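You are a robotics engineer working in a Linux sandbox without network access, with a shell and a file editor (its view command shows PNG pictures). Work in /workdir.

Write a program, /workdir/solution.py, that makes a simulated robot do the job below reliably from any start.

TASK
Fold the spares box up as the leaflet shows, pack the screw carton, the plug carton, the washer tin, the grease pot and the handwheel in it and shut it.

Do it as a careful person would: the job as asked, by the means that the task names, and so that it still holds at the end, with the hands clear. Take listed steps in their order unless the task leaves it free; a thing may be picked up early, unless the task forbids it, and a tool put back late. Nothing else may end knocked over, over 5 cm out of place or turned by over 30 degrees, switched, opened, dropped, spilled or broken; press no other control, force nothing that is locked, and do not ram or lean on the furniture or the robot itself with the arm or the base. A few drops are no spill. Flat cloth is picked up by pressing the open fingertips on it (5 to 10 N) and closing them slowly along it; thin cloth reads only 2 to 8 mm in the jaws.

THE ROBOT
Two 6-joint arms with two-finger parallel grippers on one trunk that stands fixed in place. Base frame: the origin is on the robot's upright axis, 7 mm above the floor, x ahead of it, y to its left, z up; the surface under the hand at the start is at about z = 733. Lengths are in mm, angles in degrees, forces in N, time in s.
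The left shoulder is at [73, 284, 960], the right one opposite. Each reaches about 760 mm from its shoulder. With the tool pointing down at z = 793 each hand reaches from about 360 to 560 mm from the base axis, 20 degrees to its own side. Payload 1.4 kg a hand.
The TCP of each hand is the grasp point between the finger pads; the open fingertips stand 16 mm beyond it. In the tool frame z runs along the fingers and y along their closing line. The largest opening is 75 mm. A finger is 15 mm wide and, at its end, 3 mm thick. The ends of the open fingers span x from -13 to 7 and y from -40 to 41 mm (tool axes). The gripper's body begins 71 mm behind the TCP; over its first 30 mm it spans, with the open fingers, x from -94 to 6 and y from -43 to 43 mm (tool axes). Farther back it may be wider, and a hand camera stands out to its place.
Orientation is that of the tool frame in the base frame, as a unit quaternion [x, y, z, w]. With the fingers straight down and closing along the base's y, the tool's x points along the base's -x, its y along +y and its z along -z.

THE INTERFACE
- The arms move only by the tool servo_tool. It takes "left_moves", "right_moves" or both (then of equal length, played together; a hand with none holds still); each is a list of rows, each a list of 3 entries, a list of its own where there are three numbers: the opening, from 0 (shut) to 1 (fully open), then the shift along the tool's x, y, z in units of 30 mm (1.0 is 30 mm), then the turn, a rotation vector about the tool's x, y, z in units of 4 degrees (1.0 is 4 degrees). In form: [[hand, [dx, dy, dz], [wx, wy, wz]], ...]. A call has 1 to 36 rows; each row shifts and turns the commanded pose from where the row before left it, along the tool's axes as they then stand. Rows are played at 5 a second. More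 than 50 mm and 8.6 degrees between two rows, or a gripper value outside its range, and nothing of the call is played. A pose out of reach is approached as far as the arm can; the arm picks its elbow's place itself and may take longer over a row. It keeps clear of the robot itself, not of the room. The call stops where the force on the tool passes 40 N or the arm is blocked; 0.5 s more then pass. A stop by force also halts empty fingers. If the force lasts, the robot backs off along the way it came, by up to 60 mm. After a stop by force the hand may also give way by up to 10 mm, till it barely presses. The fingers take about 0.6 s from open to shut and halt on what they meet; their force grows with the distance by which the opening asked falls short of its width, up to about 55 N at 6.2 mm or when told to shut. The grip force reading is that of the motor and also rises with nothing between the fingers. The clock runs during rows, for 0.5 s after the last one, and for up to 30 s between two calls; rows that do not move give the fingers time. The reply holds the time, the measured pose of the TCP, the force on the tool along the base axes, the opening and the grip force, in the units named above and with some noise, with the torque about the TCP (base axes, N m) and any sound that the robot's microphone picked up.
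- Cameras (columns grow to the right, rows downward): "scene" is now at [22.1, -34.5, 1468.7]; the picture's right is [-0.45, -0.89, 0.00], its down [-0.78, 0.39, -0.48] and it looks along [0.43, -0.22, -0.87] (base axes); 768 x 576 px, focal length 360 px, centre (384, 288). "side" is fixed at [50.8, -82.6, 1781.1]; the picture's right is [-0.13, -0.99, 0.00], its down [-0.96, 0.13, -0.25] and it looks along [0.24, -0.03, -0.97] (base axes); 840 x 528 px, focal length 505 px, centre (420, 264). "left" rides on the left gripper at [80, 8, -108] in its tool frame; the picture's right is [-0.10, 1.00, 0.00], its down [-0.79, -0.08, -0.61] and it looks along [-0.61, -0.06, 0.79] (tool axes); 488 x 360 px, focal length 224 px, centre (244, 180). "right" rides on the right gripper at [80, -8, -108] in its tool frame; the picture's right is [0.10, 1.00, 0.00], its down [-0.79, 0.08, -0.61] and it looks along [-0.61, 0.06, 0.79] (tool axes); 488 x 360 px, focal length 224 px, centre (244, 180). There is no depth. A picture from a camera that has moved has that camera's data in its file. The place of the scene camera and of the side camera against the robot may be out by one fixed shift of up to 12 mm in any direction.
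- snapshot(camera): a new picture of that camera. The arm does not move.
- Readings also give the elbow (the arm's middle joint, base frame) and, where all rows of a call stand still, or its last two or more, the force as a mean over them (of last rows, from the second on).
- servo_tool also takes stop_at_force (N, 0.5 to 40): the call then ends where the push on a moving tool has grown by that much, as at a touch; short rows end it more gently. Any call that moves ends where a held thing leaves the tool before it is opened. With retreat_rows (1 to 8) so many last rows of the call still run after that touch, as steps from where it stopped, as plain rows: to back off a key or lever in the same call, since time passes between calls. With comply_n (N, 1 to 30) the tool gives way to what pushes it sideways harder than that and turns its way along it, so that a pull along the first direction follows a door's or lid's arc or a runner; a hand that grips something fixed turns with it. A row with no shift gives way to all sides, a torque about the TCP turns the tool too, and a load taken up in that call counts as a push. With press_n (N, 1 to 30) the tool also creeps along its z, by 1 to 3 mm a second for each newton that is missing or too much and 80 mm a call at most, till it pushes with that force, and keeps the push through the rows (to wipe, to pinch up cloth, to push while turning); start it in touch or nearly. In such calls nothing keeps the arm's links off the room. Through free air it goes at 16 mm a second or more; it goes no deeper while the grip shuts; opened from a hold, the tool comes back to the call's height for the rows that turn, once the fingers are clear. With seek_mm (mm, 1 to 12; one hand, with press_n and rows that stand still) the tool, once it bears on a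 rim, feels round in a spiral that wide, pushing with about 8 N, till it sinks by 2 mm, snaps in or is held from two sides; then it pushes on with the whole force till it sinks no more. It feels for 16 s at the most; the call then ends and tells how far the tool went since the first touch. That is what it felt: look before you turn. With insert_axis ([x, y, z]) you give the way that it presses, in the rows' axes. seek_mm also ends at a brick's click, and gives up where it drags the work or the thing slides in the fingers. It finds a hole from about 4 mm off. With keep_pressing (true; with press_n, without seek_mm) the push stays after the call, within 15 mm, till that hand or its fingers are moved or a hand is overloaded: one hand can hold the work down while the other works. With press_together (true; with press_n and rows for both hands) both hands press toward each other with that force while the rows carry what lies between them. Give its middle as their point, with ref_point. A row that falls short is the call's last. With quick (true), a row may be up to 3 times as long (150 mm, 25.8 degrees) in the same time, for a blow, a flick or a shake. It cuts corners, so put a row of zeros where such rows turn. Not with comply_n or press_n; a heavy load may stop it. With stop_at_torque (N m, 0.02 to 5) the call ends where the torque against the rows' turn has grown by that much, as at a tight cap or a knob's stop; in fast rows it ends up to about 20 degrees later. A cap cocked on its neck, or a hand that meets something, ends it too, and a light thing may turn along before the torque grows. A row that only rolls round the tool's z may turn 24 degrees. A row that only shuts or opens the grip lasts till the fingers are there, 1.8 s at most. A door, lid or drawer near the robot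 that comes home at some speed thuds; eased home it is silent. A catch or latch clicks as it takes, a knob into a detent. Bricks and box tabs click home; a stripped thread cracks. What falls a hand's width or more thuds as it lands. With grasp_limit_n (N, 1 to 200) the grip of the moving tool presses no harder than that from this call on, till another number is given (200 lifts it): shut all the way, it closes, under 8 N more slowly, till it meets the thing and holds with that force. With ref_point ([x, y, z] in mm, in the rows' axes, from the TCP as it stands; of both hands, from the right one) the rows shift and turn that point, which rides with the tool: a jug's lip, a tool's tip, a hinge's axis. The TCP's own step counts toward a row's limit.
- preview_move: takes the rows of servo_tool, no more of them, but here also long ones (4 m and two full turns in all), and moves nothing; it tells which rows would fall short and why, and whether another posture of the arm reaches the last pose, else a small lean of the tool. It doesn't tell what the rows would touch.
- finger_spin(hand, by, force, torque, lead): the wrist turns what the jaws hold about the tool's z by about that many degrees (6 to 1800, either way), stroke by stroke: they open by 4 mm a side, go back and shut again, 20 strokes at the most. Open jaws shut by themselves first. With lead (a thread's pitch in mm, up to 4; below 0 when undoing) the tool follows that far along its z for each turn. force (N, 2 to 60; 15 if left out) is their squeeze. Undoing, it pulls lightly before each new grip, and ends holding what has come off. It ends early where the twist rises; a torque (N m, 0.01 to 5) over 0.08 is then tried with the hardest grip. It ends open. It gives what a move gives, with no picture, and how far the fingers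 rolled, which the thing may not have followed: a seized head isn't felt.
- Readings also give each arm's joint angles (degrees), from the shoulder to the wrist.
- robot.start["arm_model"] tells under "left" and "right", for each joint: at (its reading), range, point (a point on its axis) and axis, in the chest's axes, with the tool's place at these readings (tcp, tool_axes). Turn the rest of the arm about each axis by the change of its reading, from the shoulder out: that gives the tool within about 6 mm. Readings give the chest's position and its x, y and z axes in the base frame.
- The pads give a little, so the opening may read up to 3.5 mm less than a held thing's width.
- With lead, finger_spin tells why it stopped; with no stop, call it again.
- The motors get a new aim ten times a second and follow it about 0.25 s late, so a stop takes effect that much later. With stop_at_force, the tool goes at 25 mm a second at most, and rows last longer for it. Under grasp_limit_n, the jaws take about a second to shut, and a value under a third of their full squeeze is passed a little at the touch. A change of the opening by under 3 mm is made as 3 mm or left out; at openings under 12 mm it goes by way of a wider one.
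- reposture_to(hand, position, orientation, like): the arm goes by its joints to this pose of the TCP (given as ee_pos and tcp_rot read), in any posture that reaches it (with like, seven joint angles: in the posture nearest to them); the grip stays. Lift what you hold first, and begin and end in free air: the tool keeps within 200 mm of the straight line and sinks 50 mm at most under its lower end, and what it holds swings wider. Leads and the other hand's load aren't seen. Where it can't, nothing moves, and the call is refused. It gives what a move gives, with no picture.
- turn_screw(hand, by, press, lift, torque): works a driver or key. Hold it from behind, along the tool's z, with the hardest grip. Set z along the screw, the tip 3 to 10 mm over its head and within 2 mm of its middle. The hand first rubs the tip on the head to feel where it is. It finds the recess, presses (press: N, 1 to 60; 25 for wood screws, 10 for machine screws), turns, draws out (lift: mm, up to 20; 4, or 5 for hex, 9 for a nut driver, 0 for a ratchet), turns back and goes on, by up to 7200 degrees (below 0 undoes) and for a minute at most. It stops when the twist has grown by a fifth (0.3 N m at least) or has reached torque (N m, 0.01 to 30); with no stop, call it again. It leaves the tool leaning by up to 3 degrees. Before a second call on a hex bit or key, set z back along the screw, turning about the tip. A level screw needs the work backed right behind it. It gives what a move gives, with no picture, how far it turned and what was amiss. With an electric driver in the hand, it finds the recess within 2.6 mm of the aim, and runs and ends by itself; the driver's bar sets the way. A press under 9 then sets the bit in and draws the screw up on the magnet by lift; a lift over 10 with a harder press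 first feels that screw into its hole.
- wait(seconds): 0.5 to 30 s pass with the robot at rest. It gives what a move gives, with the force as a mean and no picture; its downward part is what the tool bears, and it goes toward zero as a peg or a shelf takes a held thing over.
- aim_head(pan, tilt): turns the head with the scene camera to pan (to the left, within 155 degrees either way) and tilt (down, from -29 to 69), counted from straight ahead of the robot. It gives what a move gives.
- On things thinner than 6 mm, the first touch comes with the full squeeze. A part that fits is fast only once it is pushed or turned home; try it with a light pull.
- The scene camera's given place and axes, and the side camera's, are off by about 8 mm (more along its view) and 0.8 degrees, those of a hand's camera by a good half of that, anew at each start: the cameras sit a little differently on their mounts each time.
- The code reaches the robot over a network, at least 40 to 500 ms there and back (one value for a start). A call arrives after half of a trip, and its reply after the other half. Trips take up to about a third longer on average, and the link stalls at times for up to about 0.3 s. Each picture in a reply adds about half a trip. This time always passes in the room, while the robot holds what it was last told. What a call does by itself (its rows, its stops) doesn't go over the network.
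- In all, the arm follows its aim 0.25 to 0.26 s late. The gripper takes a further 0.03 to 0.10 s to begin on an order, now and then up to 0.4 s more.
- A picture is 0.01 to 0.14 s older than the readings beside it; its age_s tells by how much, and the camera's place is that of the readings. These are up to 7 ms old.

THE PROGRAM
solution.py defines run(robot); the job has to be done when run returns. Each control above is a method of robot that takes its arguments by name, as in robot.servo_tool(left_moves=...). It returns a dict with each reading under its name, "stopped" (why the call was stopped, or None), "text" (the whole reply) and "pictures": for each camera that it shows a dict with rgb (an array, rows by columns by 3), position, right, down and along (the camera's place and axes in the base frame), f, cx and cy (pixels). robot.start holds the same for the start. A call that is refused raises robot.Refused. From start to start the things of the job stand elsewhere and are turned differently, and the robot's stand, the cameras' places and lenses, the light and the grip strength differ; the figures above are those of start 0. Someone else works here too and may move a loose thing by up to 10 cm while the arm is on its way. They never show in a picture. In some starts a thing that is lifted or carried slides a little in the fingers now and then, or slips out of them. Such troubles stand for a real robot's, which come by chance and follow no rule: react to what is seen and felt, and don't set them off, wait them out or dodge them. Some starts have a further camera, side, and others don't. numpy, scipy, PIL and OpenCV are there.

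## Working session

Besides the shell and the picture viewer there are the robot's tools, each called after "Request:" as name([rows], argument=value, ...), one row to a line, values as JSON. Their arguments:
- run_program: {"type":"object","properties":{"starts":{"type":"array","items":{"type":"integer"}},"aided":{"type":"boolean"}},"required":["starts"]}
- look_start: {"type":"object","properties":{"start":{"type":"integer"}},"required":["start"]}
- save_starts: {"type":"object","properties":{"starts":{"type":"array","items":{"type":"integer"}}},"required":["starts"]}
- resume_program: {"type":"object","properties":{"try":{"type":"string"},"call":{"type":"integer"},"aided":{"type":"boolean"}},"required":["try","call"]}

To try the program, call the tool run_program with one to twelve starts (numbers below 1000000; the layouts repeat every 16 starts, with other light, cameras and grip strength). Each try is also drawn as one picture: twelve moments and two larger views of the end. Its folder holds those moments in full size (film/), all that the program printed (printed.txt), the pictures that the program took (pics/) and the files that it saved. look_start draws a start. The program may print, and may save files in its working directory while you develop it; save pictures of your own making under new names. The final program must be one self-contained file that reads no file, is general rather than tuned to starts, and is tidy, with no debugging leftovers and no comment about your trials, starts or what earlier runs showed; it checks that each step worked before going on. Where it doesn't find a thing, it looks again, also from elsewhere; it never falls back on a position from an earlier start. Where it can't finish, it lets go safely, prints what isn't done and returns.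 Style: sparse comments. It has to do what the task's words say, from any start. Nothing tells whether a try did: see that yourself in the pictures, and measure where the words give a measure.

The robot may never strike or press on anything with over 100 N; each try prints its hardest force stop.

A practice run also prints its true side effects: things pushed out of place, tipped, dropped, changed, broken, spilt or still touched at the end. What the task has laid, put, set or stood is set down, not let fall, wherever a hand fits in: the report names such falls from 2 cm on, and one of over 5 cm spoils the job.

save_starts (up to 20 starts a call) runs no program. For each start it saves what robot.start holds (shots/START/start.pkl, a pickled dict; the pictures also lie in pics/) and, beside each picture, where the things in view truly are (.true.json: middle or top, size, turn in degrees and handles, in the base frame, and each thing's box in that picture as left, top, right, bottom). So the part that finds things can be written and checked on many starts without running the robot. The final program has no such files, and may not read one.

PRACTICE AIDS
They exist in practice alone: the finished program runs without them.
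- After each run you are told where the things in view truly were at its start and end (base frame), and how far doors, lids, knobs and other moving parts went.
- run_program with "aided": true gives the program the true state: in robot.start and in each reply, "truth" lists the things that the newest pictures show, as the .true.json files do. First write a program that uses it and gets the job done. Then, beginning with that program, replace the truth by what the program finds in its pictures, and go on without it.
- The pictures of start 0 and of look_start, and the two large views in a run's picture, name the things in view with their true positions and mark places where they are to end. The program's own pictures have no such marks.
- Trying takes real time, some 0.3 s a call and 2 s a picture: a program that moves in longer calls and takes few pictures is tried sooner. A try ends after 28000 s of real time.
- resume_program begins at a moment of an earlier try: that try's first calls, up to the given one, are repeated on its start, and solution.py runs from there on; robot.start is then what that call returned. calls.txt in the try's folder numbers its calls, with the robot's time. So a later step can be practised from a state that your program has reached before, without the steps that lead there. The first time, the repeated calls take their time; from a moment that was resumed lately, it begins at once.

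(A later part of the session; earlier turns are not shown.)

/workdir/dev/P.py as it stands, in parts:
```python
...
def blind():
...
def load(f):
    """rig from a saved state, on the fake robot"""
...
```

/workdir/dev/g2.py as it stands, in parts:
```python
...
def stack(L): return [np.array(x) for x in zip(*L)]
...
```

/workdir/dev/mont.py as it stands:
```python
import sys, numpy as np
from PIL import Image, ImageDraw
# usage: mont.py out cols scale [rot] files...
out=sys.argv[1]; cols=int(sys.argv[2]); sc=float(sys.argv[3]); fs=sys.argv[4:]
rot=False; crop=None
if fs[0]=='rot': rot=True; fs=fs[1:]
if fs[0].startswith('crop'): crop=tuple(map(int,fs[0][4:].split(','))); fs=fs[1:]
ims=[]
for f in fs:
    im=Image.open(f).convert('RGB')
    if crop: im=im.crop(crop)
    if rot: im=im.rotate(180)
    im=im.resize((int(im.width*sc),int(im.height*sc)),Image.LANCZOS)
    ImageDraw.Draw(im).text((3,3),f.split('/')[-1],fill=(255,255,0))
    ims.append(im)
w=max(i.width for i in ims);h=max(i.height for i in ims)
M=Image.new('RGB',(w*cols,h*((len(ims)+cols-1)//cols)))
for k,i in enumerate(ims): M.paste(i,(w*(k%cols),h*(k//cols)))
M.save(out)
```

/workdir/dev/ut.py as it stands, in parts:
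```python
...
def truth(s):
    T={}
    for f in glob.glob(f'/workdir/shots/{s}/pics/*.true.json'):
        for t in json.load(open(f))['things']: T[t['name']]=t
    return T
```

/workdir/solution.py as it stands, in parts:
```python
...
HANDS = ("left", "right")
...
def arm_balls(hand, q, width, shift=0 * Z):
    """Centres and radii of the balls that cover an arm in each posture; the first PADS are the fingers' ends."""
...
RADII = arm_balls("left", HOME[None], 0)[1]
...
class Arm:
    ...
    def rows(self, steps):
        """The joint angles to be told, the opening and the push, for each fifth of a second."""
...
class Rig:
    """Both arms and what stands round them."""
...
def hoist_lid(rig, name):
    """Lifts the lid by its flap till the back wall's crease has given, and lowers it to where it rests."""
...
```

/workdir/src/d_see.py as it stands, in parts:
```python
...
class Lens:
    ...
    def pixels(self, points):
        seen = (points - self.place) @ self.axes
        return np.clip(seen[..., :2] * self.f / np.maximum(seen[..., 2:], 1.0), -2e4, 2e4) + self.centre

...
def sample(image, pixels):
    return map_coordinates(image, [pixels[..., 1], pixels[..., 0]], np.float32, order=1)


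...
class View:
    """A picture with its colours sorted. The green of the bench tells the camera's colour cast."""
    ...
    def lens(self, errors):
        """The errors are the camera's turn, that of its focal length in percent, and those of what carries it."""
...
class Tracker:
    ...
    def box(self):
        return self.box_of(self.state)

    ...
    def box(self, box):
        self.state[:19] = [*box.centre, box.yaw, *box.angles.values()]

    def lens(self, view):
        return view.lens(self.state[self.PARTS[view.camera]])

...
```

```bash
cd /workdir/src; sed -n 300,570p d_see.py; cd ../dev; cat P.py lf.py lq.sh rep.py
```

```text
def find_room(view, lens, z):
    """The bench, and the walls and the leaflet that stand at it, as blocks."""
    plan = TopView(view, lens, np.array([300, 0, z]), 1600, 3)
    green = cv2.morphologyEx(np.uint8(plan.of(view.green & (view.rgb[..., 1] > 35)) > 0.5), cv2.MORPH_OPEN, np.ones((5, 5)))
    border = plan.points[green > cv2.erode(green, np.ones((3, 3)))]

    def bounds(yaw):
        points = border @ rot(Z, yaw)
        low, high = np.percentile(points, (1.5, 98.5), axis=0)
        return (np.minimum(np.abs(points - low), np.abs(points - high))[:, :2] < 4).sum(), low, high

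    yaw = max(np.arange(-20, 70, 0.5), key=lambda yaw: bounds(yaw)[0])
    axes, (_, low, high) = rot(Z, yaw), bounds(yaw)
    along = np.arange(low[1] + 80, high[1], 3.0)
    strip = np.stack(np.broadcast_arrays(high[0] - np.array([[95], [102], [109]]), along, z), -1) @ axes.T
    bare = np.cumsum(sample(np.float32(view.green) + 0.7 * (view.kind >= 0), lens.pixels(strip)).mean(0))
    edge = along[30 + np.argmax(2 * bare[30:-60] - bare[:-90] - bare[90:] - np.arange(len(bare) - 90) / 20)]
    return [block(0 * Z, axes, low - 40 * Z, high + 300 * Y)], [
        block(0 * Z, axes, (high[0], -2e3, 0), (2e3, 2e3, 2e3)), block(0 * Z, axes, (-500, low[1], 0), (2e3, -2e3, 2e3)),
        block(axes @ (high[0] - 121, edge, z), axes @ rot(Y, 22.2), 0 * Z, (50, 420, 319))]


class Spare:
    """A thing to be packed. It shows its colour between two depths below its top, and may have a mark in the middle.

    One with a hub, given by its width and the height of its foot, is held by that."""

    def __init__(self, size, depths, colour, mark=None, hub=None):
        self.size, self.depths, self.colour, self.mark, self.hub = np.array(size, float), depths, colour, mark, hub
        self.round = size[0] == size[1]
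        self.radius = np.linalg.norm(self.outline(0)[0])
        self.foot, self.yaw = None, 0.0

    def block(self):
        half = self.size * (0.45 if self.round else 0.5)
        return block(self.foot, rot(Z, self.yaw), half * (-1, -1, 0), (*half[:2], self.size[2]))

    def outline(self, yaw):
        if self.round:
            return np.array([heading(deg) for deg in range(0, 360, 20)]) * self.size[0] / 2
        return np.array([(-1, -1, 0), (1, -1, 0), (1, 1, 0), (-1, 1, 0)]) * self.size / 2 @ rot(Z, yaw).T

    def find(self, view, lens, near, size, walls=()):
        """Looks for it on a square round a point of what it stands on. Returns its foot and yaw, or None."""
        top = near + self.size[2] * Z
        for size, step, turn in ((size, 2, 15), (24, 1, 2)):
            plan = TopView(view, lens, top, size + 110, step)
            own = cv2.morphologyEx(plan.of(self.colour(view)), cv2.MORPH_CLOSE, np.ones((9 // step | 1,) * 2))
            weight = np.float32((np.abs(plan.points - top).max(2) < size / 2) & (block_gaps(plan.points, 10, walls) > 0))
            if self.mark:
                weight *= np.minimum(8 * cv2.blur(plan.of(self.mark(view)), (16 // step + 1,) * 2), 1)
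            found = []
            for yaw in (0,) if self.round else range(0, 180, turn):
                rims = lens.on_level(lens.pixels(np.vstack([top + self.outline(yaw) - depth * Z for depth in self.depths])), top[2])
                shape = plan.stencil([cv2.convexHull(np.float32(rims - top)[:, :2].copy())[:, 0]], 70)
                ring = cv2.dilate(shape, np.ones((12 // step + 1,) * 2)) - shape
                found.append((*plan.best(weight * slid(own, shape / shape.sum() - ring / ring.sum())), yaw))
            score, top, yaw = max(found, key=lambda each: each[0])
        return (top - self.size[2] * Z, yaw) if score > 0.45 else None


def spares():
    return {
        "screw carton": Spare((68, 44, 22), (0, 22), lambda view: view.golden < -0.1),
        "plug carton": Spare((54, 40, 22), (0, 22), lambda view: (view.golden > 0.3) & (view.warm < 0.25)),
        "washer tin": Spare((46, 46, 20), (0, 0), lambda view: view.pale),
        "grease pot": Spare((40, 40, 24), (0, 8), lambda view: view.warm > 0.25),
        "handwheel": Spare((46, 46, 24), (12, 24), lambda view: view.dark, lambda view: view.golden > 0.17, (22, 12)),
    }


def best_of(fits):
    return max(fits, key=lambda fit: fit[1])


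class Eyes:
    """Keeps the rig's knowledge of the box, the spares and its own arms up to date."""

    def __init__(self, rig):
        self.rig, self.tracker = rig, Tracker()
        self.casts, self.mounts, self.rng = {}, {hand: [] for hand in HANDS}, np.random.default_rng(0)

    def view(self, camera):
        arms, reply = self.rig.arms, self.rig.robot.wait(seconds=0.5)
        view = View(camera, self.rig.robot.snapshot(camera=camera)["pictures"][camera], self.casts.get(camera))
        self.casts[camera] = view.cast
        for arm in arms.values():
            arm.read(reply)
            centres, radii = arm.build.balls(arm.q[None], arm.opening)
            view.arms.append((centres[0], radii))
        if camera in HANDS:
            mounts = self.mounts[camera]
            if len(mounts) < 7 and arms[camera].opening > OPEN - 1:
                mounts.append(mount_error(view))
            view.q, view.mount = arms[camera].posture(), np.median(mounts, 0)
        return view

    def fitted(self, views, box, *doubts):
        """What the tracker would make of these pictures, starting from this box, and how many points then agree."""
        tracker = deepcopy(self.tracker)
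        tracker.box = box
        tracker.doubt(*doubts)
        return tracker, sum(map(tracker.update, views))

    def believe(self, tracker, agreeing):
        self.tracker, self.rig.box = tracker, tracker.box
        for hand, arm in self.rig.arms.items():
            arm.build = tracker.build(hand)
        return agreeing

    def locate(self, view, box):
        return best_of(self.fitted([view], each, 12, 2) for each in [box] + find_box(view, self.tracker.lens(view), box))

    def confirm(self):
        view = self.view("scene")
        if view.misfit(self.tracker.lens(view), self.rig.box) > 0.04:
            raise Failed("the box has moved")

    def track(self, hands=(), shift=3, turn=1):
        """Finds the box again, which has most likely moved no further than this. Returns how far it has."""
        box, views = self.rig.box, [self.view(camera) for camera in ("scene", *hands)]
        tracker, agreeing = self.fitted(views, box, shift, turn)
        if not agreeing or views[0].misfit(tracker.lens(views[0]), tracker.box) > 0.04:
            log('LOST', agreeing, round(views[0].misfit(tracker.lens(views[0]), tracker.box), 3))
            tracker, agreeing = self.fitted(views, self.locate(views[0], box)[0].box, 12, 3)
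        if not agreeing:
            raise Failed("the box is not to be seen")
        self.believe(tracker, agreeing)
        return box.distance(tracker.box)

    def gauge(self, shapes, views=()):
        """Finds out which of these sets of angles the box has. Returns how many points then agree."""
        views, names = views or [self.view(camera) for camera in ("scene", *HANDS)], list(shapes[0])

        def fit(box, doubt=20):
            return self.fitted(views, box, 8, 3, {name: doubt if name in names else 1 for name in list(PANELS)[1:]})

        fits, others = [fit(self.rig.box)], [self.rig.box.folded(shape) for shape in ({}, *shapes[::len(shapes) // 6])]
        if best_of(fits)[1] < 40:
            fits += map(fit, others)
            log('GLOST', [fit[1] for fit in fits])
        if best_of(fits)[1] < 40:
            fits += [fit(self.locate(views[0], other)[0].box) for other in others]
            log([fit[1] for fit in fits[-len(others):]])
        tracker = best_of(fits)[0]
        box, lenses, moving = tracker.box, [tracker.lens(view) for view in views], borne_by(names)
        clears = [view.past_arms(lens) for view, lens in zip(views, lenses)]

        @cache
        def score(angles):
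            shape = box.folded(dict(zip(names, angles)))
            return sum(view.likeness(lens, clear, shape, moving) for view, lens, clear in zip(views, lenses, clears))

        best = [tuple(shape[name] for name in names) for shape in (*shapes, box.angles)]
        for step in (2, 1, 1):
            best = [near for angles in sorted(set(best), key=score)[-5:] for near in product(*((a - step, a, a + step) for a in angles))]
        box = self.rig.box.moved(box.centre, box.yaw).folded(dict(zip(names, max(best, key=score))))
        agreeing = self.believe(*fit(box, 1.5))
        log_gauge(self, names, views, box)
        return agreeing

    def inspect(self, shapes):
        """Gauges with the arms out of the way, and then with each hand in turn."""
        rig = self.rig
        for _ in range(3):
            rig.park(*HANDS)
            views = [self.view("scene")]
            if "lid" in shapes[0]:
                self.gauge(shapes, views)
            target = np.mean([rig.box.outline(name).mean(0) for name in shapes[0]], 0)
            for hand in HANDS:
                for option in self.lookouts([hand], [target])[:3]:
                    with suppress(Failed):
                        rig.travel(hand, option.steps[0])
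                        views.append(self.view(hand))
                        break
                rig.park(hand)
            if self.gauge(shapes, views):
                return
        raise Failed("the box is not to be seen")

    def survey(self):
        rig, blank = self.rig, Box((400, 0, BENCH_HEIGHT), 0)
        for pan, tilt in ((-5, 62), (15, 66), (-25, 55)):
            rig.robot.aim_head(pan=pan, tilt=tilt)
            view = self.view("scene")
            rig.bench, rig.walls = find_room(view, self.tracker.lens(view), BENCH_HEIGHT)
            rig.park(*HANDS)
            tracker, agreeing = self.locate(self.view("scene"), blank)
            if agreeing > 60:
                break
        else:
            raise Failed("the flat box is not to be seen")
        self.believe(tracker, agreeing)
        self.look_round()
        for hand in HANDS:
            self.calibrate(hand)
        self.look_round()
        for name in spares().keys() - rig.spares.keys():
            self.search(name)

    def look_round(self):
        rig, view = self.rig, self.view("scene")
        self.believe(*self.fitted([view], rig.box))
        rig.bench, rig.walls = find_room(view, self.tracker.lens(view), rig.box.centre[2])
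        for name in spares():
            self.spot(name, view)

    def count_spares(self):
        if self.rig.spares:
            self.rig.park(*HANDS)
            view = self.glance("scene")
            for name in self.rig.spares:
                self.spot(name, view, 260)

    def glance(self, camera):
        view = self.view(camera)
        self.believe(*self.fitted([view], self.rig.box, 1, 0.4))
        return view

    def spot(self, name, view, size=None):
        """Looks for a spare on a square round its last place, or on all of the bench."""
        rig = self.rig
        spare, z = rig.spares.get(name) or spares()[name], rig.box.centre[2]
        found = spare.find(view, self.tracker.lens(view), spare.foot if size else np.array([480, -80, z]), size or 760, rig.walls)
        if found:
            (x, y, _), spare.yaw = found
            spare.foot, rig.spares[name] = np.array([x, y, z + CARD * rig.box.holds(found[0])]), spare
        return bool(found)

    def search(self, name):
        rig = self.rig
        rig.park(*HANDS)
        if self.spot(name, self.glance("scene")):
            return
        for x, y in ((0, -300), (0, 0), (150, -450), (-100, -450), (180, -150), (-150, -150)):
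            for option in self.lookouts(HANDS, [rig.box.at(x, y, 0)], 60)[:1]:
                with suppress(Failed):
                    rig.travel(option.hand, option.steps[0])
                    if self.spot(name, self.glance(option.hand)) or self.spot(name, self.glance("scene")):
                        return
        raise Failed(f"the {name} is not to be seen")

    def lookouts(self, hands, targets, count=150):
        """Free postures from which a hand's camera sees one of these points."""
        rng, options = self.rng, []
        for hand, target, _ in product(hands, targets, range(count)):
            R = leaning(*rng.uniform(0, (360, 360, 38)))
            sight = R @ (-0.45, 0, 0.89)
            if sight[2] < -0.65:
                options.append(Option(hand, [Step(target - sight * rng.uniform(230, 330), R, OPEN, np.array(MOUNTS[hand][0]))]))
        return [option for option in self.rig.rate(options) if option.merit > -10 and self.rig.apart(option.hand, option.balls)[0] > 12]

    def calibrate(self, hand):
        rig, arm = self.rig, self.rig.arms[hand]
        targets = [rig.box.at(x, y, 0) for x, y in ((-90, -120), (90, -120), (100, 100), (0, -100))]
        goals = arm.postures([option.steps[0] for option in self.lookouts([hand], targets)])
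        visited, good = [], 0
        while good < 6:
            if len(visited) >= min(len(goals), 14):
                raise Failed(f"the {hand} camera does not find the box")
            novelty = np.linalg.norm(goals[:, None] - visited, axis=2).min(1) if visited else -np.abs(goals - goals.mean(0)).sum(1)
            visited.append(goals[novelty.argmax()])
            with suppress(Failed):
                rig.go(hand, visited[-1], OPEN)
                good += self.believe(*self.fitted([self.view(hand)], rig.box)) > 25
        rig.park(hand)
        arm.doubt = 0.0
import sys,pickle,time,os
sys.dont_write_bytecode=True
for _f in ('a_kin','b_box','c_rig','d_see','e_plan','f_fold','g_pack','h_lid','i_run','x_practice'): exec(compile(open(f'/workdir/src/{_f}.py').read(),f'/workdir/src/{_f}.py','exec'))
from ut import truth
class Fake:
    class Refused(Exception): pass
    def __init__(s,n):
        s.start=pickle.load(open(f'/workdir/shots/{n}/start.pkl','rb')); s.r={k:v for k,v in s.start.items() if k!='arm_model'}; s.r['text']=''; s.rows=0
    def put(s,h,q): p,R=frames(h,q)[2:]; s.r[h+'_ee_pos']=p;s.r[h+'_tcp_rot']=Rot.from_matrix(R).as_quat()
    def servo_tool(s,**k):
        s.rows+=len(k.get('left_moves') or k['right_moves'])+3
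        for h in HANDS: s.put(h,s.rig.arms[h].aim)
        return s.r
    def __getattr__(s,n): return lambda **k:s.r
def scene(n):
    """rig for a layout, in the true frame"""
    R=Fake(n); R.rig=rig=Rig(Spy(R)); T=truth(n); b=T['spares box']; z=b['foot_top_z'][0]; rig.box=Box([*b['centre'][:2],z],b['yaw'])
    v=View('scene',R.start['pictures']['scene']); rig.bench,rig.walls=find_room(v,v.lens(np.zeros(7)),z)
    m,A,h=rig.walls[2]; B=rig.bench[0][1]
    u=(np.array(T['leaflet']['centre'])@B)[1] if 'leaflet' in T else (rig.bench[0][0]@B)[1]-rig.bench[0][2][1]+570
    rig.walls[2]=(m+B[:,1]*(u-m@B[:,1]),A,h)
    for a in rig.arms.values(): a.doubt=0
    for k,s in spares().items():
        if k in T: s.foot,s.yaw=np.r_[T[k]['centre'][:2],z],T[k]['yaw']; rig.spares[k]=s
    rig.B=B; rig.byaw=bearing(B[:,0]); rig.wall=(rig.bench[0][0]@B)[0]+rig.bench[0][2][0]
    return rig
def blind():
    global FLEX,LOUD,save,deliver,log_end
    FLEX=FLEX*0; LOUD=True; save=lambda rig,tag:log(tag); log_end=lambda *a:0
    Eyes.confirm=Eyes.track=Eyes.gauge=Eyes.count_spares=lambda *a,**k:0
    Eyes.inspect=lambda e,s:e.rig.park(*HANDS)
    def deliver(rig,name,goals):
        sp=rig.spares[name]
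        for i in range(5):
            t=transfers(rig,name,goals)
            if t: sp.foot=sp.foot+t[0].steps[2].p-t[0].way.p; sp.yaw=rig.box.yaw+90; log(round(float(t[0].merit))); return
            d=draws(rig,name); log('draw')
            if not d: break
            sp.foot=sp.foot+d[0].steps[2].p-d[0].way.p
        log('CANNOT PACK'); sp.foot=goals[0]
def load(f):
    """rig from a saved state, on the fake robot"""
    import base64,zlib,glob
    global FIRST_CALL
    r,n=f.split('/'); f=glob.glob(f'/workdir/runs/{r}*/{n}.pkl')[0]; FIRST_CALL=int(n)
    R=Fake(0); R.rig=rig=begin(R,base64.b85encode(zlib.compress(open(f,'rb').read())))
    for h in HANDS: R.put(h,rig.arms[h].q)
    return rig
import P,glob,sys
from P import *
for n in (0,1,2,3,4,6,7,8,9,10,11,13):
    k=min(int(f.split('/')[-1][:-4]) for f in glob.glob(f'/workdir/runs/105_start{n}/[0-9]*.pkl'))
    S=pickle.load(open(f'/workdir/runs/105_start{n}/{k}.pkl','rb'))[0]; T=truth(n)
    if 'leaflet' not in T: continue
    B=S['bench'][0][1]; m,A,h=S['walls'][2]; off=S['box']['centre']-T['spares box']['centre']; L=T['leaflet']
    c=(np.array(L['centre'])+off)@B
    foot=(m+A@(h*(-1,0,-1)))@B
    print(n,'bench yaw %.1f leaflet yaw %.0f'%(bearing(B[:,0]),L['yaw']+90),'size',L['size'],'foot: model-true %.0f'%(foot[0]-(c[0]-60.5)),'along %.0f'%(foot[1]-c[1]),'wall-centre %.0f'%((S['bench'][0][0]@B)[0]+S['bench'][0][2][0]-c[0]))
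# usage: lq.sh RUN START FROMSTEP [width]
sed -n "/#$3 *\$/,\$p" /workdir/runs/$1_start$2/log.txt | tail -n +2 | sed -E 's/the finger slipped off the card//g; s/the arms were stopped: //g; s/the force on the tool passed its limit//g; s/  +/ /g; s/\(the readings are[^=]*one//; s/DRIFT (.)[a-z]* \[[^]]*\]/D\1/g; s/^[0-9]+s //; s/\. / /g; s/\.\]/]/g; s/row [0-9]+ \(row [0-9]+: the arm//; s/ mm and [0-9.]+ degrees\)//' | cut -c1-${4:-400}; echo
def rep(f,*pairs):
    s=open('/workdir/src/'+f).read()
    for a,b in zip(pairs[::2],pairs[1::2]):
        if isinstance(a,tuple):
            i=s.index(a[0]); j=s.index(a[1],i+1) if a[1] else len(s); s=s[:i]+b+s[j:]
        else:
            assert s.count(a)==1,(s.count(a),a); s=s.replace(a,b)
    open('/workdir/src/'+f,'w').write(s)
```

```bash
cd /workdir/runs; ls 105_start8 | head -30; ls 105_start8/pics | head -30; cat 105_start8/pics/$(ls 105_start8/pics | grep json | head -1); cd ../dev; cat ut.py | head -40; sh lq.sh 105 9 7 1500
```

```text
104.pkl
131.pkl
154.pkl
177.pkl
200.pkl
55.pkl
81.pkl
calls.txt
film
film.png
g104.pkl
g131.pkl
g154.pkl
g177.pkl
g200.pkl
g81.pkl
log.txt
pics
printed.txt
solution.py
000_left.json
000_left.png
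000_right.json
000_right.png
000_scene.json
000_scene.png
000_side.json
000_side.png
003_scene.json
003_scene.png
008_scene.json
008_scene.png
010_scene.json
010_scene.png
014_left.json
014_left.png
018_left.json
018_left.png
024_left.json
024_left.png
030_left.json
030_left.png
034_left.json
034_left.png
039_left.json
039_left.png
044_right.json
044_right.png
048_right.json
048_right.png
{"position": [224.5, 143.9, 1069.9], "right": [0.1003, 0.9949, -0.0105], "down": [0.7857, -0.0727, 0.6143], "along": [0.6104, -0.0698, -0.789], "f": 223.6, "cx": 244.0, "cy": 180.0, "age_s": 0.038}import json, numpy as np, cv2, glob, pickle
from PIL import Image
from scipy.spatial.transform import Rotation as Rot
np.set_printoptions(precision=1, suppress=True, linewidth=200)
def load(f):
    f=f.replace('.png','')
    d=json.load(open(f+'.json'))
    for k in('position','right','down','along'): d[k]=np.array(d[k])
    d['rgb']=np.array(Image.open(f+'.png').convert('RGB'))
    return d
def truth(s):
    T={}
    for f in glob.glob(f'/workdir/shots/{s}/pics/*.true.json'):
        for t in json.load(open(f))['things']: T[t['name']]=t
    return T
<p@603> place -150->-4 380,40,65 slid l 9 9 plan-0 r | washer tin lookr 1 held lift 2.0 | screw carton lookr 1 held lift 8.0 | plug carton lookr 54 lookr 0 held lift 5.0 | grease pot lookr 2 held lift 4.0 | handwheel lookr 16 unseen LOST draw 386.0 lookr 15 unseen LOST draw 393.0 lookr 14 unseen LOST draw 393.0 FAILED the handwheel could not be moved | handwheel FAILED the handwheel could not be moved | handwheel FAILED the handwheel could not be moved | handwheel FAILED the handwheel could not be moved | handwheel FAILED the handwheel could not be moved | handwheel FAILED the handwheel could not be moved <err@734> ERR Failed('not packed: handwheel')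 ['job:2101', 'pack_all:1845'] 
```

```bash
cd /workdir/runs; ls -d *start5* *start14* *start15* *start12* | tr '\n' ' '; cd ../dev; ls ../runs/105_start8/pics | grep scene.png | head -8; python3 mont.py v/a.png 3 0.66 ../runs/105_start{8,13,9,1,4,10}/pics/010_scene.png
```

```text
004_start12 008_start12 010_start12 011_start12 012_start12 013_start12 018_start12 019_start12 021_start12 022_start12 023_start12 024_start12 025_start12 026_start12 027_start12 028_start12 029_start12 029_start5 030_start12 031_start12 032_start12 033_start12 034_start12 035_start12 036_start12 037_start12 038_start12 039_start12 040_start12 041_start12 042_start12 043_start12 044_start12 045_start12 046_start12 047_start12 048_start12 049_start12 050_start12 051_start12 052_start12 053_start12 054_start12 055_start12 056_start12 057_start12 058_start12 059_start12 060_start12 061_start12 062_start12 063_start12 064_start12 065_start12 066_start12 067_start12 068_start12 069_start12 070_start12 071_start12 072_start12 073_start12 074_start12 075_start12 076_start12 077_start12 078_start12 079_start12 080_start12 081_start12 082_start12 083_start12 084_start12 085_start12 086_start12 087_start12 088_start12 089_start12 090_start12 091_start12 091_start5 093_start12 093_start5 101_start12 102_start12 103_start12 104_start12 000_scene.png
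003_scene.png
008_scene.png
010_scene.png
071_scene.png
075_scene.png
082_scene.png
098_scene.pngls: cannot access '*start14*': No such file or directory
ls: cannot access '*start15*': No such file or directory
Traceback (most recent call last):
  File "/workdir/dev/mont.py", line 10, in <module>
    im=Image.open(f).convert('RGB')
       ~~~~~~~~~~^^^
FileNotFoundError: [Errno 2] No such file or directory: '../runs/105_start10/pics/010_scene.png'
```

```bash
cd /workdir/dev; cat > lf2.py <<'E'
import P,glob
from P import *
import ut
def first(n,run='105'):
    d=f'/workdir/runs/{run}_start{n}'
    k=min(int(f.split('/')[-1][:-4]) for f in glob.glob(d+'/[0-9]*.pkl'))
    rig=load(f'{run}_start{n}/{k}')
    fs=sorted(glob.glob(d+'/pics/*_scene.png'),key=lambda f:int(f.split('/')[-1].split('_')[0]))
    return rig,[View('scene',ut.load(f)) for f in fs[1:5]]
RUNS=[(n,'105') for n in (0,1,2,3,4,6,7,8,9,10,11,13)]+[(5,'093'),(12,'101')]
E
python3 - <<'E'
from lf2 import *
ims=[]
for n in (8,13,9,1,0,3):
    rig,vs=first(n); v=vs[3]; L=rig.eyes.tracker.lens(v); im=v.picture['rgb'].copy()
    m,A,h=rig.walls[2]
    for s in product((-1,1),repeat=2): cv2.circle(im,tuple(map(int,L.pixels(m+A@(h*(-1,*s))))),4,(255,0,0),-1)
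    ims.append(cv2.resize(im,None,fx=.75,fy=.75))
cv2.imwrite('v/a.png',np.vstack([np.hstack(ims[:3]),np.hstack(ims[3:])])[...,::-1])
E
```

```text
(no output)
```

View /workdir/dev/v/a.png

```text
The path /workdir/dev/v/a.png does not exist. Please provide a valid path.
```

```bash
cd /workdir; ls; ls v | head
```

```text
dev
pics
runs
shots
solution.py
src
start0
v
a.png
b.png
m.png
s12.png
s19.png
s26.png
s5.png
scene0.png
scene1.png
scene2.png
```

```bash
cd /workdir/dev; python3 - <<'E'
from lf2 import *
ims=[]
for n in (8,13,9,1,0,3):
    rig,vs=first(n); v=vs[3]; L=rig.eyes.tracker.lens(v); im=v.picture['rgb'].copy()
    m,A,h=rig.walls[2]
    for s in product((-1,1),repeat=2): cv2.circle(im,tuple(map(int,L.pixels(m+A@(h*(-1,*s))))),4,(255,0,0),-1)
    ims.append(cv2.resize(im,None,fx=.75,fy=.75))
cv2.imwrite('/workdir/v/a.png',np.vstack([np.hstack(ims[:3]),np.hstack(ims[3:])])[...,::-1])
E
```

```text
(no output)
```

View /workdir/v/a.png

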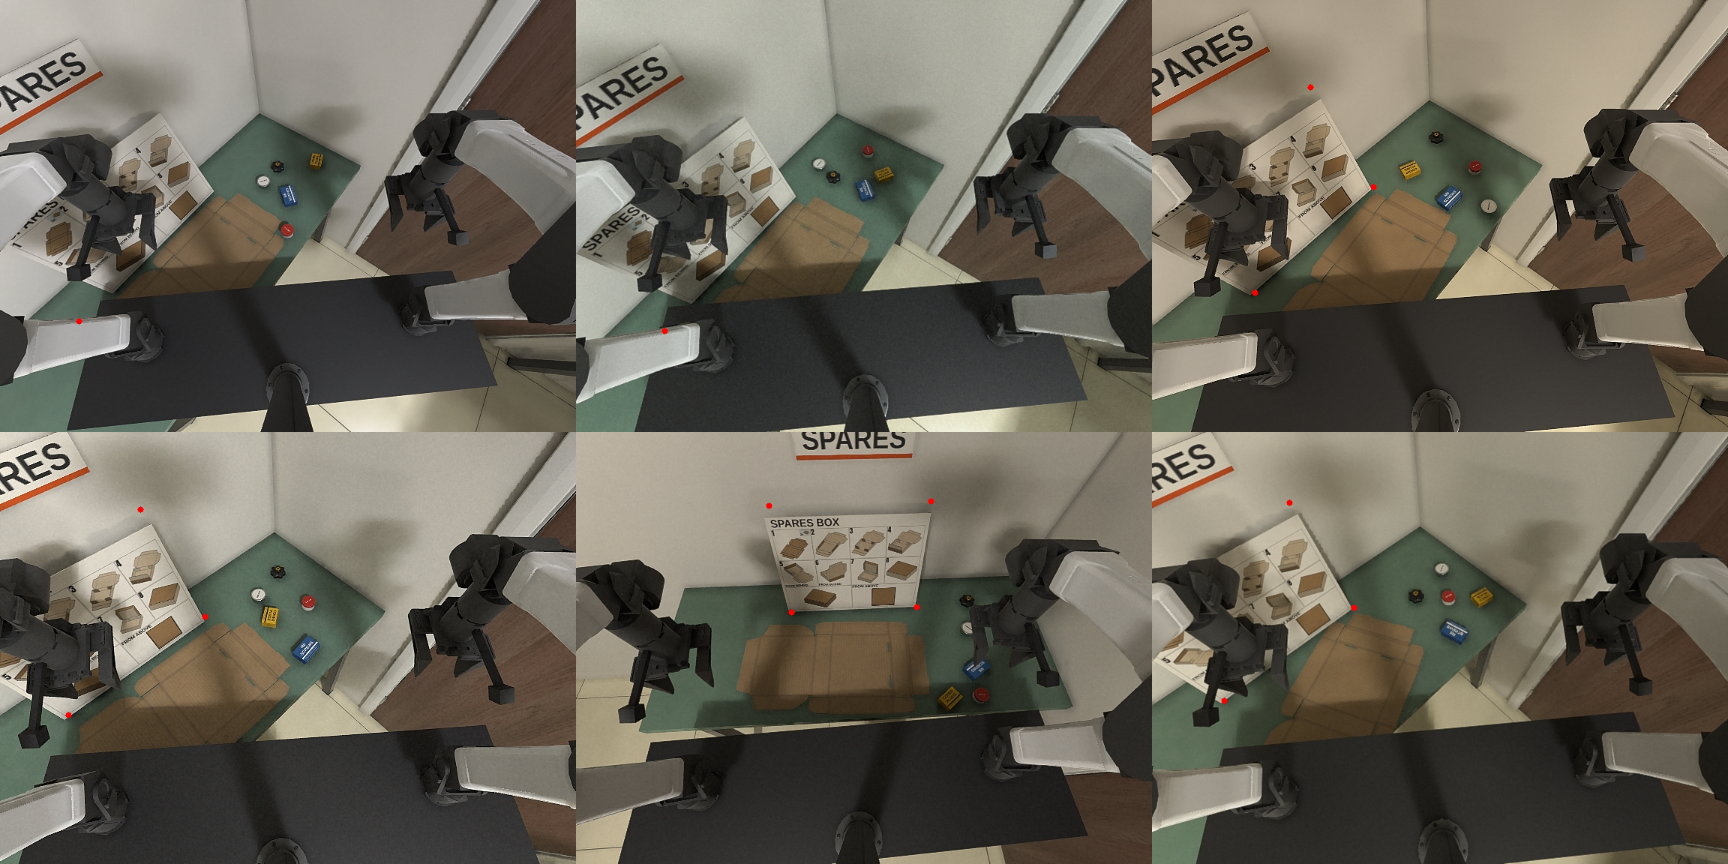

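```bash
cd /workdir/dev; python3 - <<'E'
from lf2 import *
for n,r in RUNS:
    rig,vs=first(n,r); v=vs[3]; L=rig.eyes.tracker.lens(v); m,A,h=rig.bench[0]; c=m@A; z=rig.box.centre[2]
    al=np.arange(c[1]-h[1],c[1]-h[1]+1100,10)
    T=truth(n); off=rig.box.centre-T['spares box']['centre']
    print(n, ((np.array(T['leaflet']['centre'])+off)@A-(c+h*(1,-1,1))).round() if 'leaflet' in T else '')
    for d in (102,):
        px=L.pixels(np.stack(np.broadcast_arrays(c[0]+h[0]-d,al,z),-1)@A.T)
        g,k,p=(sample(np.float32(x),px)>.5 for x in (v.green,v.card,v.pale))
        print(''.join('g' if a else 'c' if b else 'P' if e else '.' for a,b,e in zip(g,k,p)))
print(truth(0)['leaflet'])
E
```

```text
0 
.........gggggggggg.c..ggggggggggggggggPPPPPPPccccccccPPPPPPPPPPPPPPPc.PPPPPPPPPPPgggggggggggggggggggggggggggg
1 [-70. 617. 145.]
ggggggggggggggggggggggggggggggggggggggggPPPPPPPPccccccccPPPPPPPPPPPP....cccPPPPPPPPPgggg.....ggggg............
2 
gggggggggggggggggggggggggggggggggggggggPPPPPPPPccccccc.PP...PPPPPPPPP.cPPPPPPPPPPPPggggggggggggggg............
3 
gggggggggggggggggggggggggggggggggggggggPPPPPPPPcccccccPPPPPPP.....PP...PPPP....PPPg.....gggggggggg............
4 
gggggggggggggggggggggggggggggggggggggggPPPPPPPPcccccccPPPPPPPPPPPPPP...PPP........gggggggggggPPPPPPPPPPPPPPPPg
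6 
gggggggggggggggggggggggggggggggggggggggPPPPPPPccccccccPPPPPPPPPPPPPPPcPPPPPPPP.PPPgggggggggggggggggggggggPPPPP
7 [-58. 599. 146.]
gggggggggggggggggggggggggggggggggggggggPPPPPPPPcccccccPPPPP.....PPPPPc..PPPPPPPPPPPgggggggggPPPPPP............
8 [-67. 613. 146.]
PgggggggggggggggggggggggggggggggggggggggPPPPPPPccccccccPPPPPPPPPP..PPcccccc.PPPPPPPPgggggggggPPPPPPPPPPPPPPPPP
9 [-61. 627. 145.]
gggggggggggggggggggggggggggggggggggggggggPPPPPPPPccccccccPPPPPPPPPPPPPP..PPPP........ggggggggggggggPPPPPPPPPP.
10 [-61. 597. 146.]
ggggggggggggggggggggggggP......gggggggPPPPPPPPccccccc.PPPPPPPPPPPPPcccc.ccc.PPPPPPgggggggggggggggggggggPP.....
11 [-61. 598. 145.]
ggggggggggggggggggggggggggggggggggggggPPPPPPPPccccccc.PPPPPPPPPPPPPPcc.PPPPPPPPPPPgggggggggggggggg...ggPPPPPPP
13 [-67. 607. 146.]
PggggggggggggggggggggggPPPPggggggggggggPPPPPPPPccccccccPPPPPPPPPPPPPPcccc..........gg.....gPPPPPPPPPPPPPPPPPPg
5 [-59. 598. 146.]
gggggggggggggggggggggggggggggggggggggggPPPPPPPccccccccPPPPPPPPPPPP.....PPPPPPPPP...gggggg...gggggggggggggPP...
12 [-97. 586. 147.]
gggggggggggggggggggggggggggggggggggggggPPPPPPPccccccccPPPPPPPPPPPPPPPc.PPPPPPPP...ggggggggggggggggggggggggggPPTraceback (most recent call last):
  File "<stdin>", line 11, in <module>
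KeyError: 'leaflet'
```

```bash
cd /workdir/dev; python3 - <<'E'
from lf2 import *
for n,r in ((1,'105'),(12,'101'),(11,'105'),(4,'105'),(10,'105')):
    rig,vs=first(n,r); v=vs[3]; L=rig.eyes.tracker.lens(v); m,A,h=rig.walls[2]
    fs=sorted(glob.glob(f'/workdir/runs/{r}_start{n}/pics/*_scene.png'),key=lambda f:int(f.split('/')[-1].split('_')[0]))[4:]
    x,y=map(int,L.pixels(m+A@(h*(-1,-.7,.45))))
    t=v.picture['rgb'][y-25:y+25,x-25:x+25]; last=(0,0); print('\n',n,end=': ')
    for f in fs:
        im=cv2.imread(f)[...,::-1]; s=cv2.matchTemplate(im[max(y-85,0):y+85,x-85:x+85].copy(),t.copy(),cv2.TM_CCOEFF_NORMED); k=np.unravel_index(s.argmax(),s.shape); d=(int(k[1]-60),int(k[0]-60))
        if s.max()>.8:
            if max(abs(d[0]-last[0]),abs(d[1]-last[1]))>1: print(prev,'-',f.split('/')[-1][:-10],d,end='; '); last=d
            prev=f.split('/')[-1][:-10]
E
echo; sh lq.sh 105 1 0 260
```

```text
 1: 317 - 343 (-5, -5); 1038 - 1055 (-3, -5); 1055 - 1261 (-33, 12); 
 12: 
 11: 332 - 357 (-3, -1); 
 4: 
 10: 
<ls@56> plan-24 r (50, 1, -20) 60,-50 peak23,2N peak46,-4N g 0/1/0,0/2/2,22/19/20 peak148,10N g -12/-12/-11,0/-12/-12,85/86/86 peak150,8N g -13/-14/-13,0/-12/-12,87/87/87 peak153,9N g -19/-19/-19,0/-12/-12,89/88/88 g -19/-16/-17,-20/-18/-18,89/88/90 => [-1 -3]
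<rs@163> place -56->-69 360,60,59 plan-56 l (-50, -1, -10) -60,-50 peak23,2N peak50,-0N g 0/4/4,0/-3/-3,24/27/28 peak153,14N g -41/-41/-42,0/-40/-39,94/94/94 g -41/-43/-43,-41/-40/-40,94/92/94 => [-2 -3] 0 rs94/94 #1 
<lfe@238> plan-19 r (-5, 1, 0) 55,55 peak157,1N g 80/79/79 => [-1 -2] 0 lfe80/79 #2 
<rfe@278> plan-26 l (-5, -1, -10) -55,-165 slip 67 [22.4 -3.6 -0.8] FAILED g 5/4/4 => [-1 -3] -1 rfe5/4 
<rfe@314> plan-26 l (-15, -1, -20) -55,-165 peak162,0N g 78/97/97 => [-2 -2] 0 rfe78/97 #3 
<lbe@358> place -150->-80 460,100,62 aside screw carton lookr 1 held lift 1.0 aside plug carton lookr 3 held lift 1.0 aside washer tin lookr 4 held draw 85.0 lookr 0 held lift 2.0 slid r 3 3 plan-25 r (-5, -1, 0) 55,116 peak160,0N g 84/82/82 => [-1 -2] -1 lbe8
<rbe@464> place -47->-29 480,60,72 slid r 4 4 plan-27 l (-5, -1, -20) -55,116 peak159,-0N g 85/83/83 => [-1 -2] 0 rfe77/97 rbe85/83 #5 
<wt@516> place -150->-29 360,160,41 slid r 3 3 plan-24 r (-20, 1, 30) 25,50 peak98,0N peak62,-1N g 51/53/53,25/21/22,2/4/4 => [-1 -2] -1 wt25/22 ls83/91 rs83/91 rfe82/97 #6 
<iw@578> plan-32 r (0, 1, 20) 25,50 plan-5 l (0, -1, 0) plan-4 l (0, 1, 10) plan-34 r (0, 1, 20) 25,50 [621 STOP stopped in row 2 (right hand): the held thing left the tool; the comma] [623 STOP stopped in row 3 (right hand): the held thing left the tool; the 
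<p@645> place -150->-5 340,80,61 slid l 6 6 plan-1 r | plug carton lookr 1 held lift 4.0 | screw carton lookr 1 held lift 8.0 | washer tin lookr 0 held lift 4.0 | grease pot lookr 2 held lift 6.0 | handwheel lookr 5 held draw 342.0 lookr 1 held lift 7.0 #8 
<lf@742> place -150->-44 580,-100,42 slid r 4 4 plan-40 l (0, -1, 20) -25,245 slip 0 [ 88.7 24.5 -95.2] FAILED g 38/30/30 => [-1 -3] -1 lf38/30 lbe76/82 
<lf@781> place -74->-44 560,-100,52 slid r 5 5 plan-44 l (-55, -1, 20) 25,245 peak138,-5N g 78/79/78 g 78/76/76 => [-3 -3] 0 lf78/76 lbe76/82 #9 
<rlw@832> plan-15 l (15, -1, -10) -50,243 peak23,1N peak54,-1N g 27/29/30 peak161,-0N g 94/95/95 g 94/93/94 => [-2 -3] -1 lbe76/82 rlw94/94 #10 
<llw@897> place -150->-45 580,60,101 slid r 6 6 plan-36 r (-15, 1, -10) 50,243 peak27,3N slip 0 [ 41.7 0.2 -29.9] FAILED g 51/57/57 => [-2 -2] 0 llw51/57 lbe76/82 
<llw@940> place -53->-42 560,60,112 slid l 3 3 plan-40 r (20, 1, 30) 50,208 peak169,-3N g 90/87/88 peak165,-2N g 98/96/96 g 98/98/98 => [-3 -2] -1 llw98/98 lbe76/82 #11 
<bw@1008> plan-20 r (0, 1, -10) 0,-35 g 4/7/7,18/14/14 g 4/5/4,18/16/18 => [-3 -1] 0 bw4/4 lf57/75 
<bw@1035> plan-18 r (40, 1, 0) 0,-35 g 6/8/8,16/13/13 g 6/11/12,16/9/9 => [-4 -1] 0 bw6/12 l16/9 lf56/69 #12 
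<l@1062> place -124->-49 480,-20,152 slid l 5 5 plan-52 r -0,-35 g 5/10/9,36/29/30 g 5/9/8,36/29/31 => [-3 -0] -1 bw5/8 l36/31 lf56/68 rfe90/85 #13 
<l@1099> place -150->-16 420,60,152 slid l 10 10 plan-12 l (0, 1, 30) -0,115 lag [ 1 -6 5] lag [ 2 -1 4] lag [ 2 -1 3] lag [1 0 1] <near@1122> g 5/9/9,28/18/18 g 3/14/14,28/12/12 => [-3 -0] 0 bw3/14 l28/12 lf56/69 llw95/99 rfe90/85 
<l@1162> plan-23 l (0, 1, 30) 0,115 lag [ 1 -5 3] lag [ 1 -1 5] lag [ 1 -1 1] lag [ 1 -0 2] <near@1175> GLOST [36, 36, 36, 19, 25, 42, 35, 34] g 3/14/14,28/38/38 g 2/6/7,11/28/29 => [-20 -40] -1 bw2/7 l11/29 lf56/69 llw81/99 rfe90/85 
<l@1219> plan-8 l (-30, 1, 20) 0,115 lag [-3 -4 4] lag [-1 -1 7] lag [ 1 -2 1] lag [ 1 -3 2] <near@1232> GLOST [24, 24, 24, 19, 29, 28, 28, 28] [22, 22, 65, 25, 28, 28, 31] g 1/68/66,11/54/53 GLOST [22, 22, 17, 34, 17, 33, 17, 22] [34, 24, 29, 44, 40, 24, 218]
<l@1271> place -inf->-27 420,140,152 slid l 6 6 plan-26 l (0, 1, 10) 0,115 lag [ 3 -3 0] lag [ 3 -3 3] lag [ 1 -3 -2] lag [ 0 -3 2] <near@1294> g 2/6/5,6/9/8 g 1/9/9,5/-5/-5 => [-3 -1] 0 bw1/9 l5/-5 lf33/68 llw79/97 rfe90/84 
<l@1329> plan-31 l (0, 1, 10) -0,115 lag [ 1 -5 1] lag [ 1 -3 4] lag [ 2 -4 3] lag [ 2 -3 4] <near@1342> g 1/8/7,5/6/5 g 1/7/6,4/-3/-4 => [-2 -1] 0 bw1/6 l4/-4 lf32/68 llw79/96 rfe90/84 
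<l@1377> place -inf->-inf None FAILED the hands cannot get at the box g 1/6/5,4/8/7 g 1/8/8,4/-2/-2 => [-3 -1] 0 bw1/8 l4/-2 lf32/64 llw79/92 rfe90/83 <err@1387> ERR Failed('the lid could not be folded: the hands cannot get at the box') ['job:2101', 'fold:1695
```

```bash
cd /workdir/runs; grep -o "\[[^[]*would meet[^]]*\]" 105_start{0,3}/log.txt | cut -c1-420 | sed -n '1p;2p;3p;4p;5p;9p'; grep -l "would meet" */log.txt */printed.txt | tr '\n' ' '; sed -n 1120,1124p 105_start3/calls.txt | cut -c1-300; cd ../dev; sh lq.sh 105 0 0 700 | sed 's/\[.[a-z]* hand[^]]*\]/MEET/g'
```

```text
105_start0/log.txt:['row 2 (row 2: the arm would meet the other arm; short by 7.0 mm and 0.0 degrees)']
105_start0/log.txt:['row 1 (row 1: the arm would meet the other arm; short by 15.0 mm and 0.0 degrees)']
105_start0/log.txt:['row 6 (row 6: the arm would meet the other arm; short by 7.0 mm and 2.0 degrees)']
105_start3/log.txt:['row 34 (row 34: the arm would meet the other arm; short by 4.0 mm and 0.0 degrees)']
105_start3/log.txt:['row 32 (row 32: the arm would meet the other arm; short by 5.0 mm and 1.0 degrees)']
105_start3/log.txt:['row 31 (row 31: the arm would meet the other arm; short by 6.0 mm and 0.0 degrees)']
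091_start5/log.txt 093_start5/log.txt 105_start0/log.txt 105_start2/log.txt 105_start3/log.txt 005_start0/printed.txt 008_start12/printed.txt 012_start12/printed.txt 020_start0/printed.txt 022_start12/printed.txt 023_start12/printed.txt 1120 2197.2 s servo_tool
1121 2200.9 s servo_tool
1122 2201.8 s reposture_to
1123 2204.1 s servo_tool
1124 2206.2 s servo_tool
<rs@54> place -67->-47 370,150,-4 slid l 60 60 slid l 19 22 slid l 6 13 plan-40 l (50, 1, -30) -60,50 slip 0 [ 94.8 7.1 -39.2] FAILED [' would meet the other arm; short by 7.0'] Dr g 0/-2/-1,0/5/5,1/2/2 => [-3 0] 1 rs1/2 rbe0/5 
<rs@115> plan-38 l (50, 1, -30) -60,50 peak29,-1N slip 0 [ 33.9 4.9 -17.1] FAILED [' would meet the other arm; short by 15.0'] Dr g 0/2/1,0/0/0,39/37/38 => [-2 1] 0 rs39/38 
<rs@148> place -45->-44 370,120,1 plan-45 l (50, 1, -30) -60,50 peak146,12N g -8/-6/-6,-8/-7/-8,84/84/84 peak154,13N g -11/-12/-12,-9/-9/-9,86/85/86 peak158,14N g -11/-8/-9,-9/-9/-9,86/85/86 peak158,14N g -11/-15/-15,-9/-10/-9,86/86/87 peak158,14N g -11/-8/-8,-9/-9/-9,86/85/86 peak158,14N g -11/-15/-14,-9/-10/-9,86/86/87 [' would meet the other arm; short by 7.0'] <err@313> ERR Failed('out of reach') ['job:2101', 'fold_sides:1700', 'fold:1691', 'inspect:1095', 'park:597', 'go:579', 'play:429'] 
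```

```bash
cd /workdir/dev; sh lq.sh 105 3 11 400 | head -3; grep -o ".\{200\}would meet.\{60\}" ../runs/105_start2/log.txt; python3 - <<'E'
import P
from P import *
blind()
rig=load('105_start3/1108')
old=Rig.play
def play(s,rows,**k):
    for i,row in enumerate(zip(*rows.values())):
        t={h:(a.told,a.width) for h,a in s.arms.items()}
        for h,r in zip(rows,row): t[h]=r[:2]
        a,b=(arm_balls(h,t[h][0][None],t[h][1])[0][0] for h in HANDS)
        d=np.linalg.norm(a[:,None]-b,axis=2)-RADII[:,None]-RADII
        if d.min()<45: print(i+1,round(d.min()),[int(x) for x in np.unravel_index(d.argmin(),d.shape)],end='; ')
    old(s,rows,**k)
Rig.play=play
hoist_lid(rig,'back wall')
E
grep -c "would meet" ../runs/{005_start0,008_start12,020_start0,022_start12,023_start12}/printed.txt; grep -l preview_move ../runs/*/solution.py | tr '\n' ' '
```

```text
<bw@1108> plan-29 r (40, -1, -30) -15,-45 [' would meet the other arm; short by 4.0'] FAILED out of reach Dr Dl g 4/5/5,1/-7/-7 g 4/4/5,1/-3/-3 => [ 5 -1] 0 bw4/5 l1/-3 lf56/63 
<bw@1136> plan-29 r (40, -1, -30) -15,-45 [' would meet the other arm; short by 5.0'] FAILED out of reach Dr Dl g 4/8/9,0/-8/-8 g 4/6/6,0/-4/-4 => [ 4 -1] 0 bw4/6 l0/-4 
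<bw@1164> plan-29 r (40, -1, -30) -15,-45 [' would meet the other arm; short by 5.0'] FAILED out of reach Dr Dl g 4/6/7,-0/-4/-3 g 4/6/6,-0/-3/-2 => [ 6 -1] 0 bw4/6 lf68/64 
plan-20 r (40, -1, -30) 60,5 ../runs/005_start0/printed.txt:15
../runs/008_start12/printed.txt:1
../runs/020_start0/printed.txt:1
../runs/022_start12/printed.txt:1
../runs/023_start12/printed.txt:1
../runs/002_start0/solution.py ../runs/009_start0/solution.py ../runs/020_start0/solution.py ../runs/024_start12/solution.py 
```

```bash
cd /workdir/runs; grep -n -B12 -A8 preview_move 020_start0/solution.py | cut -c1-220 | tail -40; grep "would meet" 020_start0/printed.txt | cut -c1-600; head -c 900 020_start0/printed.txt
```

```text
501-                d=unit(rng.normal(0,1,3)*(1,1,.3)+SIDE[hand]*-Y); p=o.pose()[0]+rng.normal(0,25,3)-330*d
502-            ps=p+np.outer(np.arange(0,340,2),d); q=ik(hand,ps,np.array([R]*len(ps)))
503-            c,r=arm_balls(hand,q,arm.width); gp=block_gaps(c,r,TRUNK).min(1); ga=rig.apart(hand,c)+18
504-            g,og=(gp,ga) if kind=='plate' else (ga,gp)
505-            k=np.argmax(g<46)
506-            if k==0 or k+35>len(g): continue
507-            s=slice(k,k+35)
508-            if (q[s]<Q_LOW+3).any() or (q[s]>Q_HIGH-3).any() or og[s].min()<45 or g[s].min()>0: continue
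509-            break
510-        p0,R0=frames(hand,arm.told)[2:]
511-        w=arm.width/75
512-        rows=[[w,(R0.T@(ps[k]-p0)/30).tolist(),(Rot.from_matrix(R0.T@R).as_rotvec(degrees=True)/4).tolist()]]+[[w,(R.T@d*2/30).tolist(),[0,0,0]]]*35
513:        r=robot.preview_move(**{hand+'_moves':rows})
514-        L.append(dict(h=hand,kind=kind,p=ps[k],d=d,R=R,w=arm.width,oq=o.q,otold=o.told,ow=o.width,t=r['text']))
515-    for w in (75,10):
516-        for h in HANDS: rig.go(h,HOME+(w/30),w)
517-        for i in range(200): sample(HANDS[i%2],'plate')
518-    for j in range(12):
519-        h=HANDS[j%2]
520-        opts=[(h,[Step(np.array([rng.uniform(300,420),rng.uniform(-60,60),790]),leaning(rng.uniform(0,360),rng.uniform(0,360),rng.uniform(0,35)),rng.choice([10,75]))],0) for _ in range(6)]
521-        try: rig.travel(h,rig.choose(opts,alone=False)[1][0])
left hand would fall short: row 23, 24, 25, 26, 27, 28, 29, 30, 31, 32, 33, 34, 35, 36 (row 23: the arm would meet the robot's body; short by 5.0 mm and 0.0 degrees; no clear posture reaches the last pose from here)
LOOK  ([368.0, -37.0, 734.0], -4.0, 0) 
left hand would fall short: row 23, 24, 25, 26, 27, 28, 29, 30, 31, 32, 33, 34, 35, 36 (row 23: the arm would meet the robot's body; short by 5.0 mm and 0.0 degrees; no clear posture reaches the last pose from here)
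```

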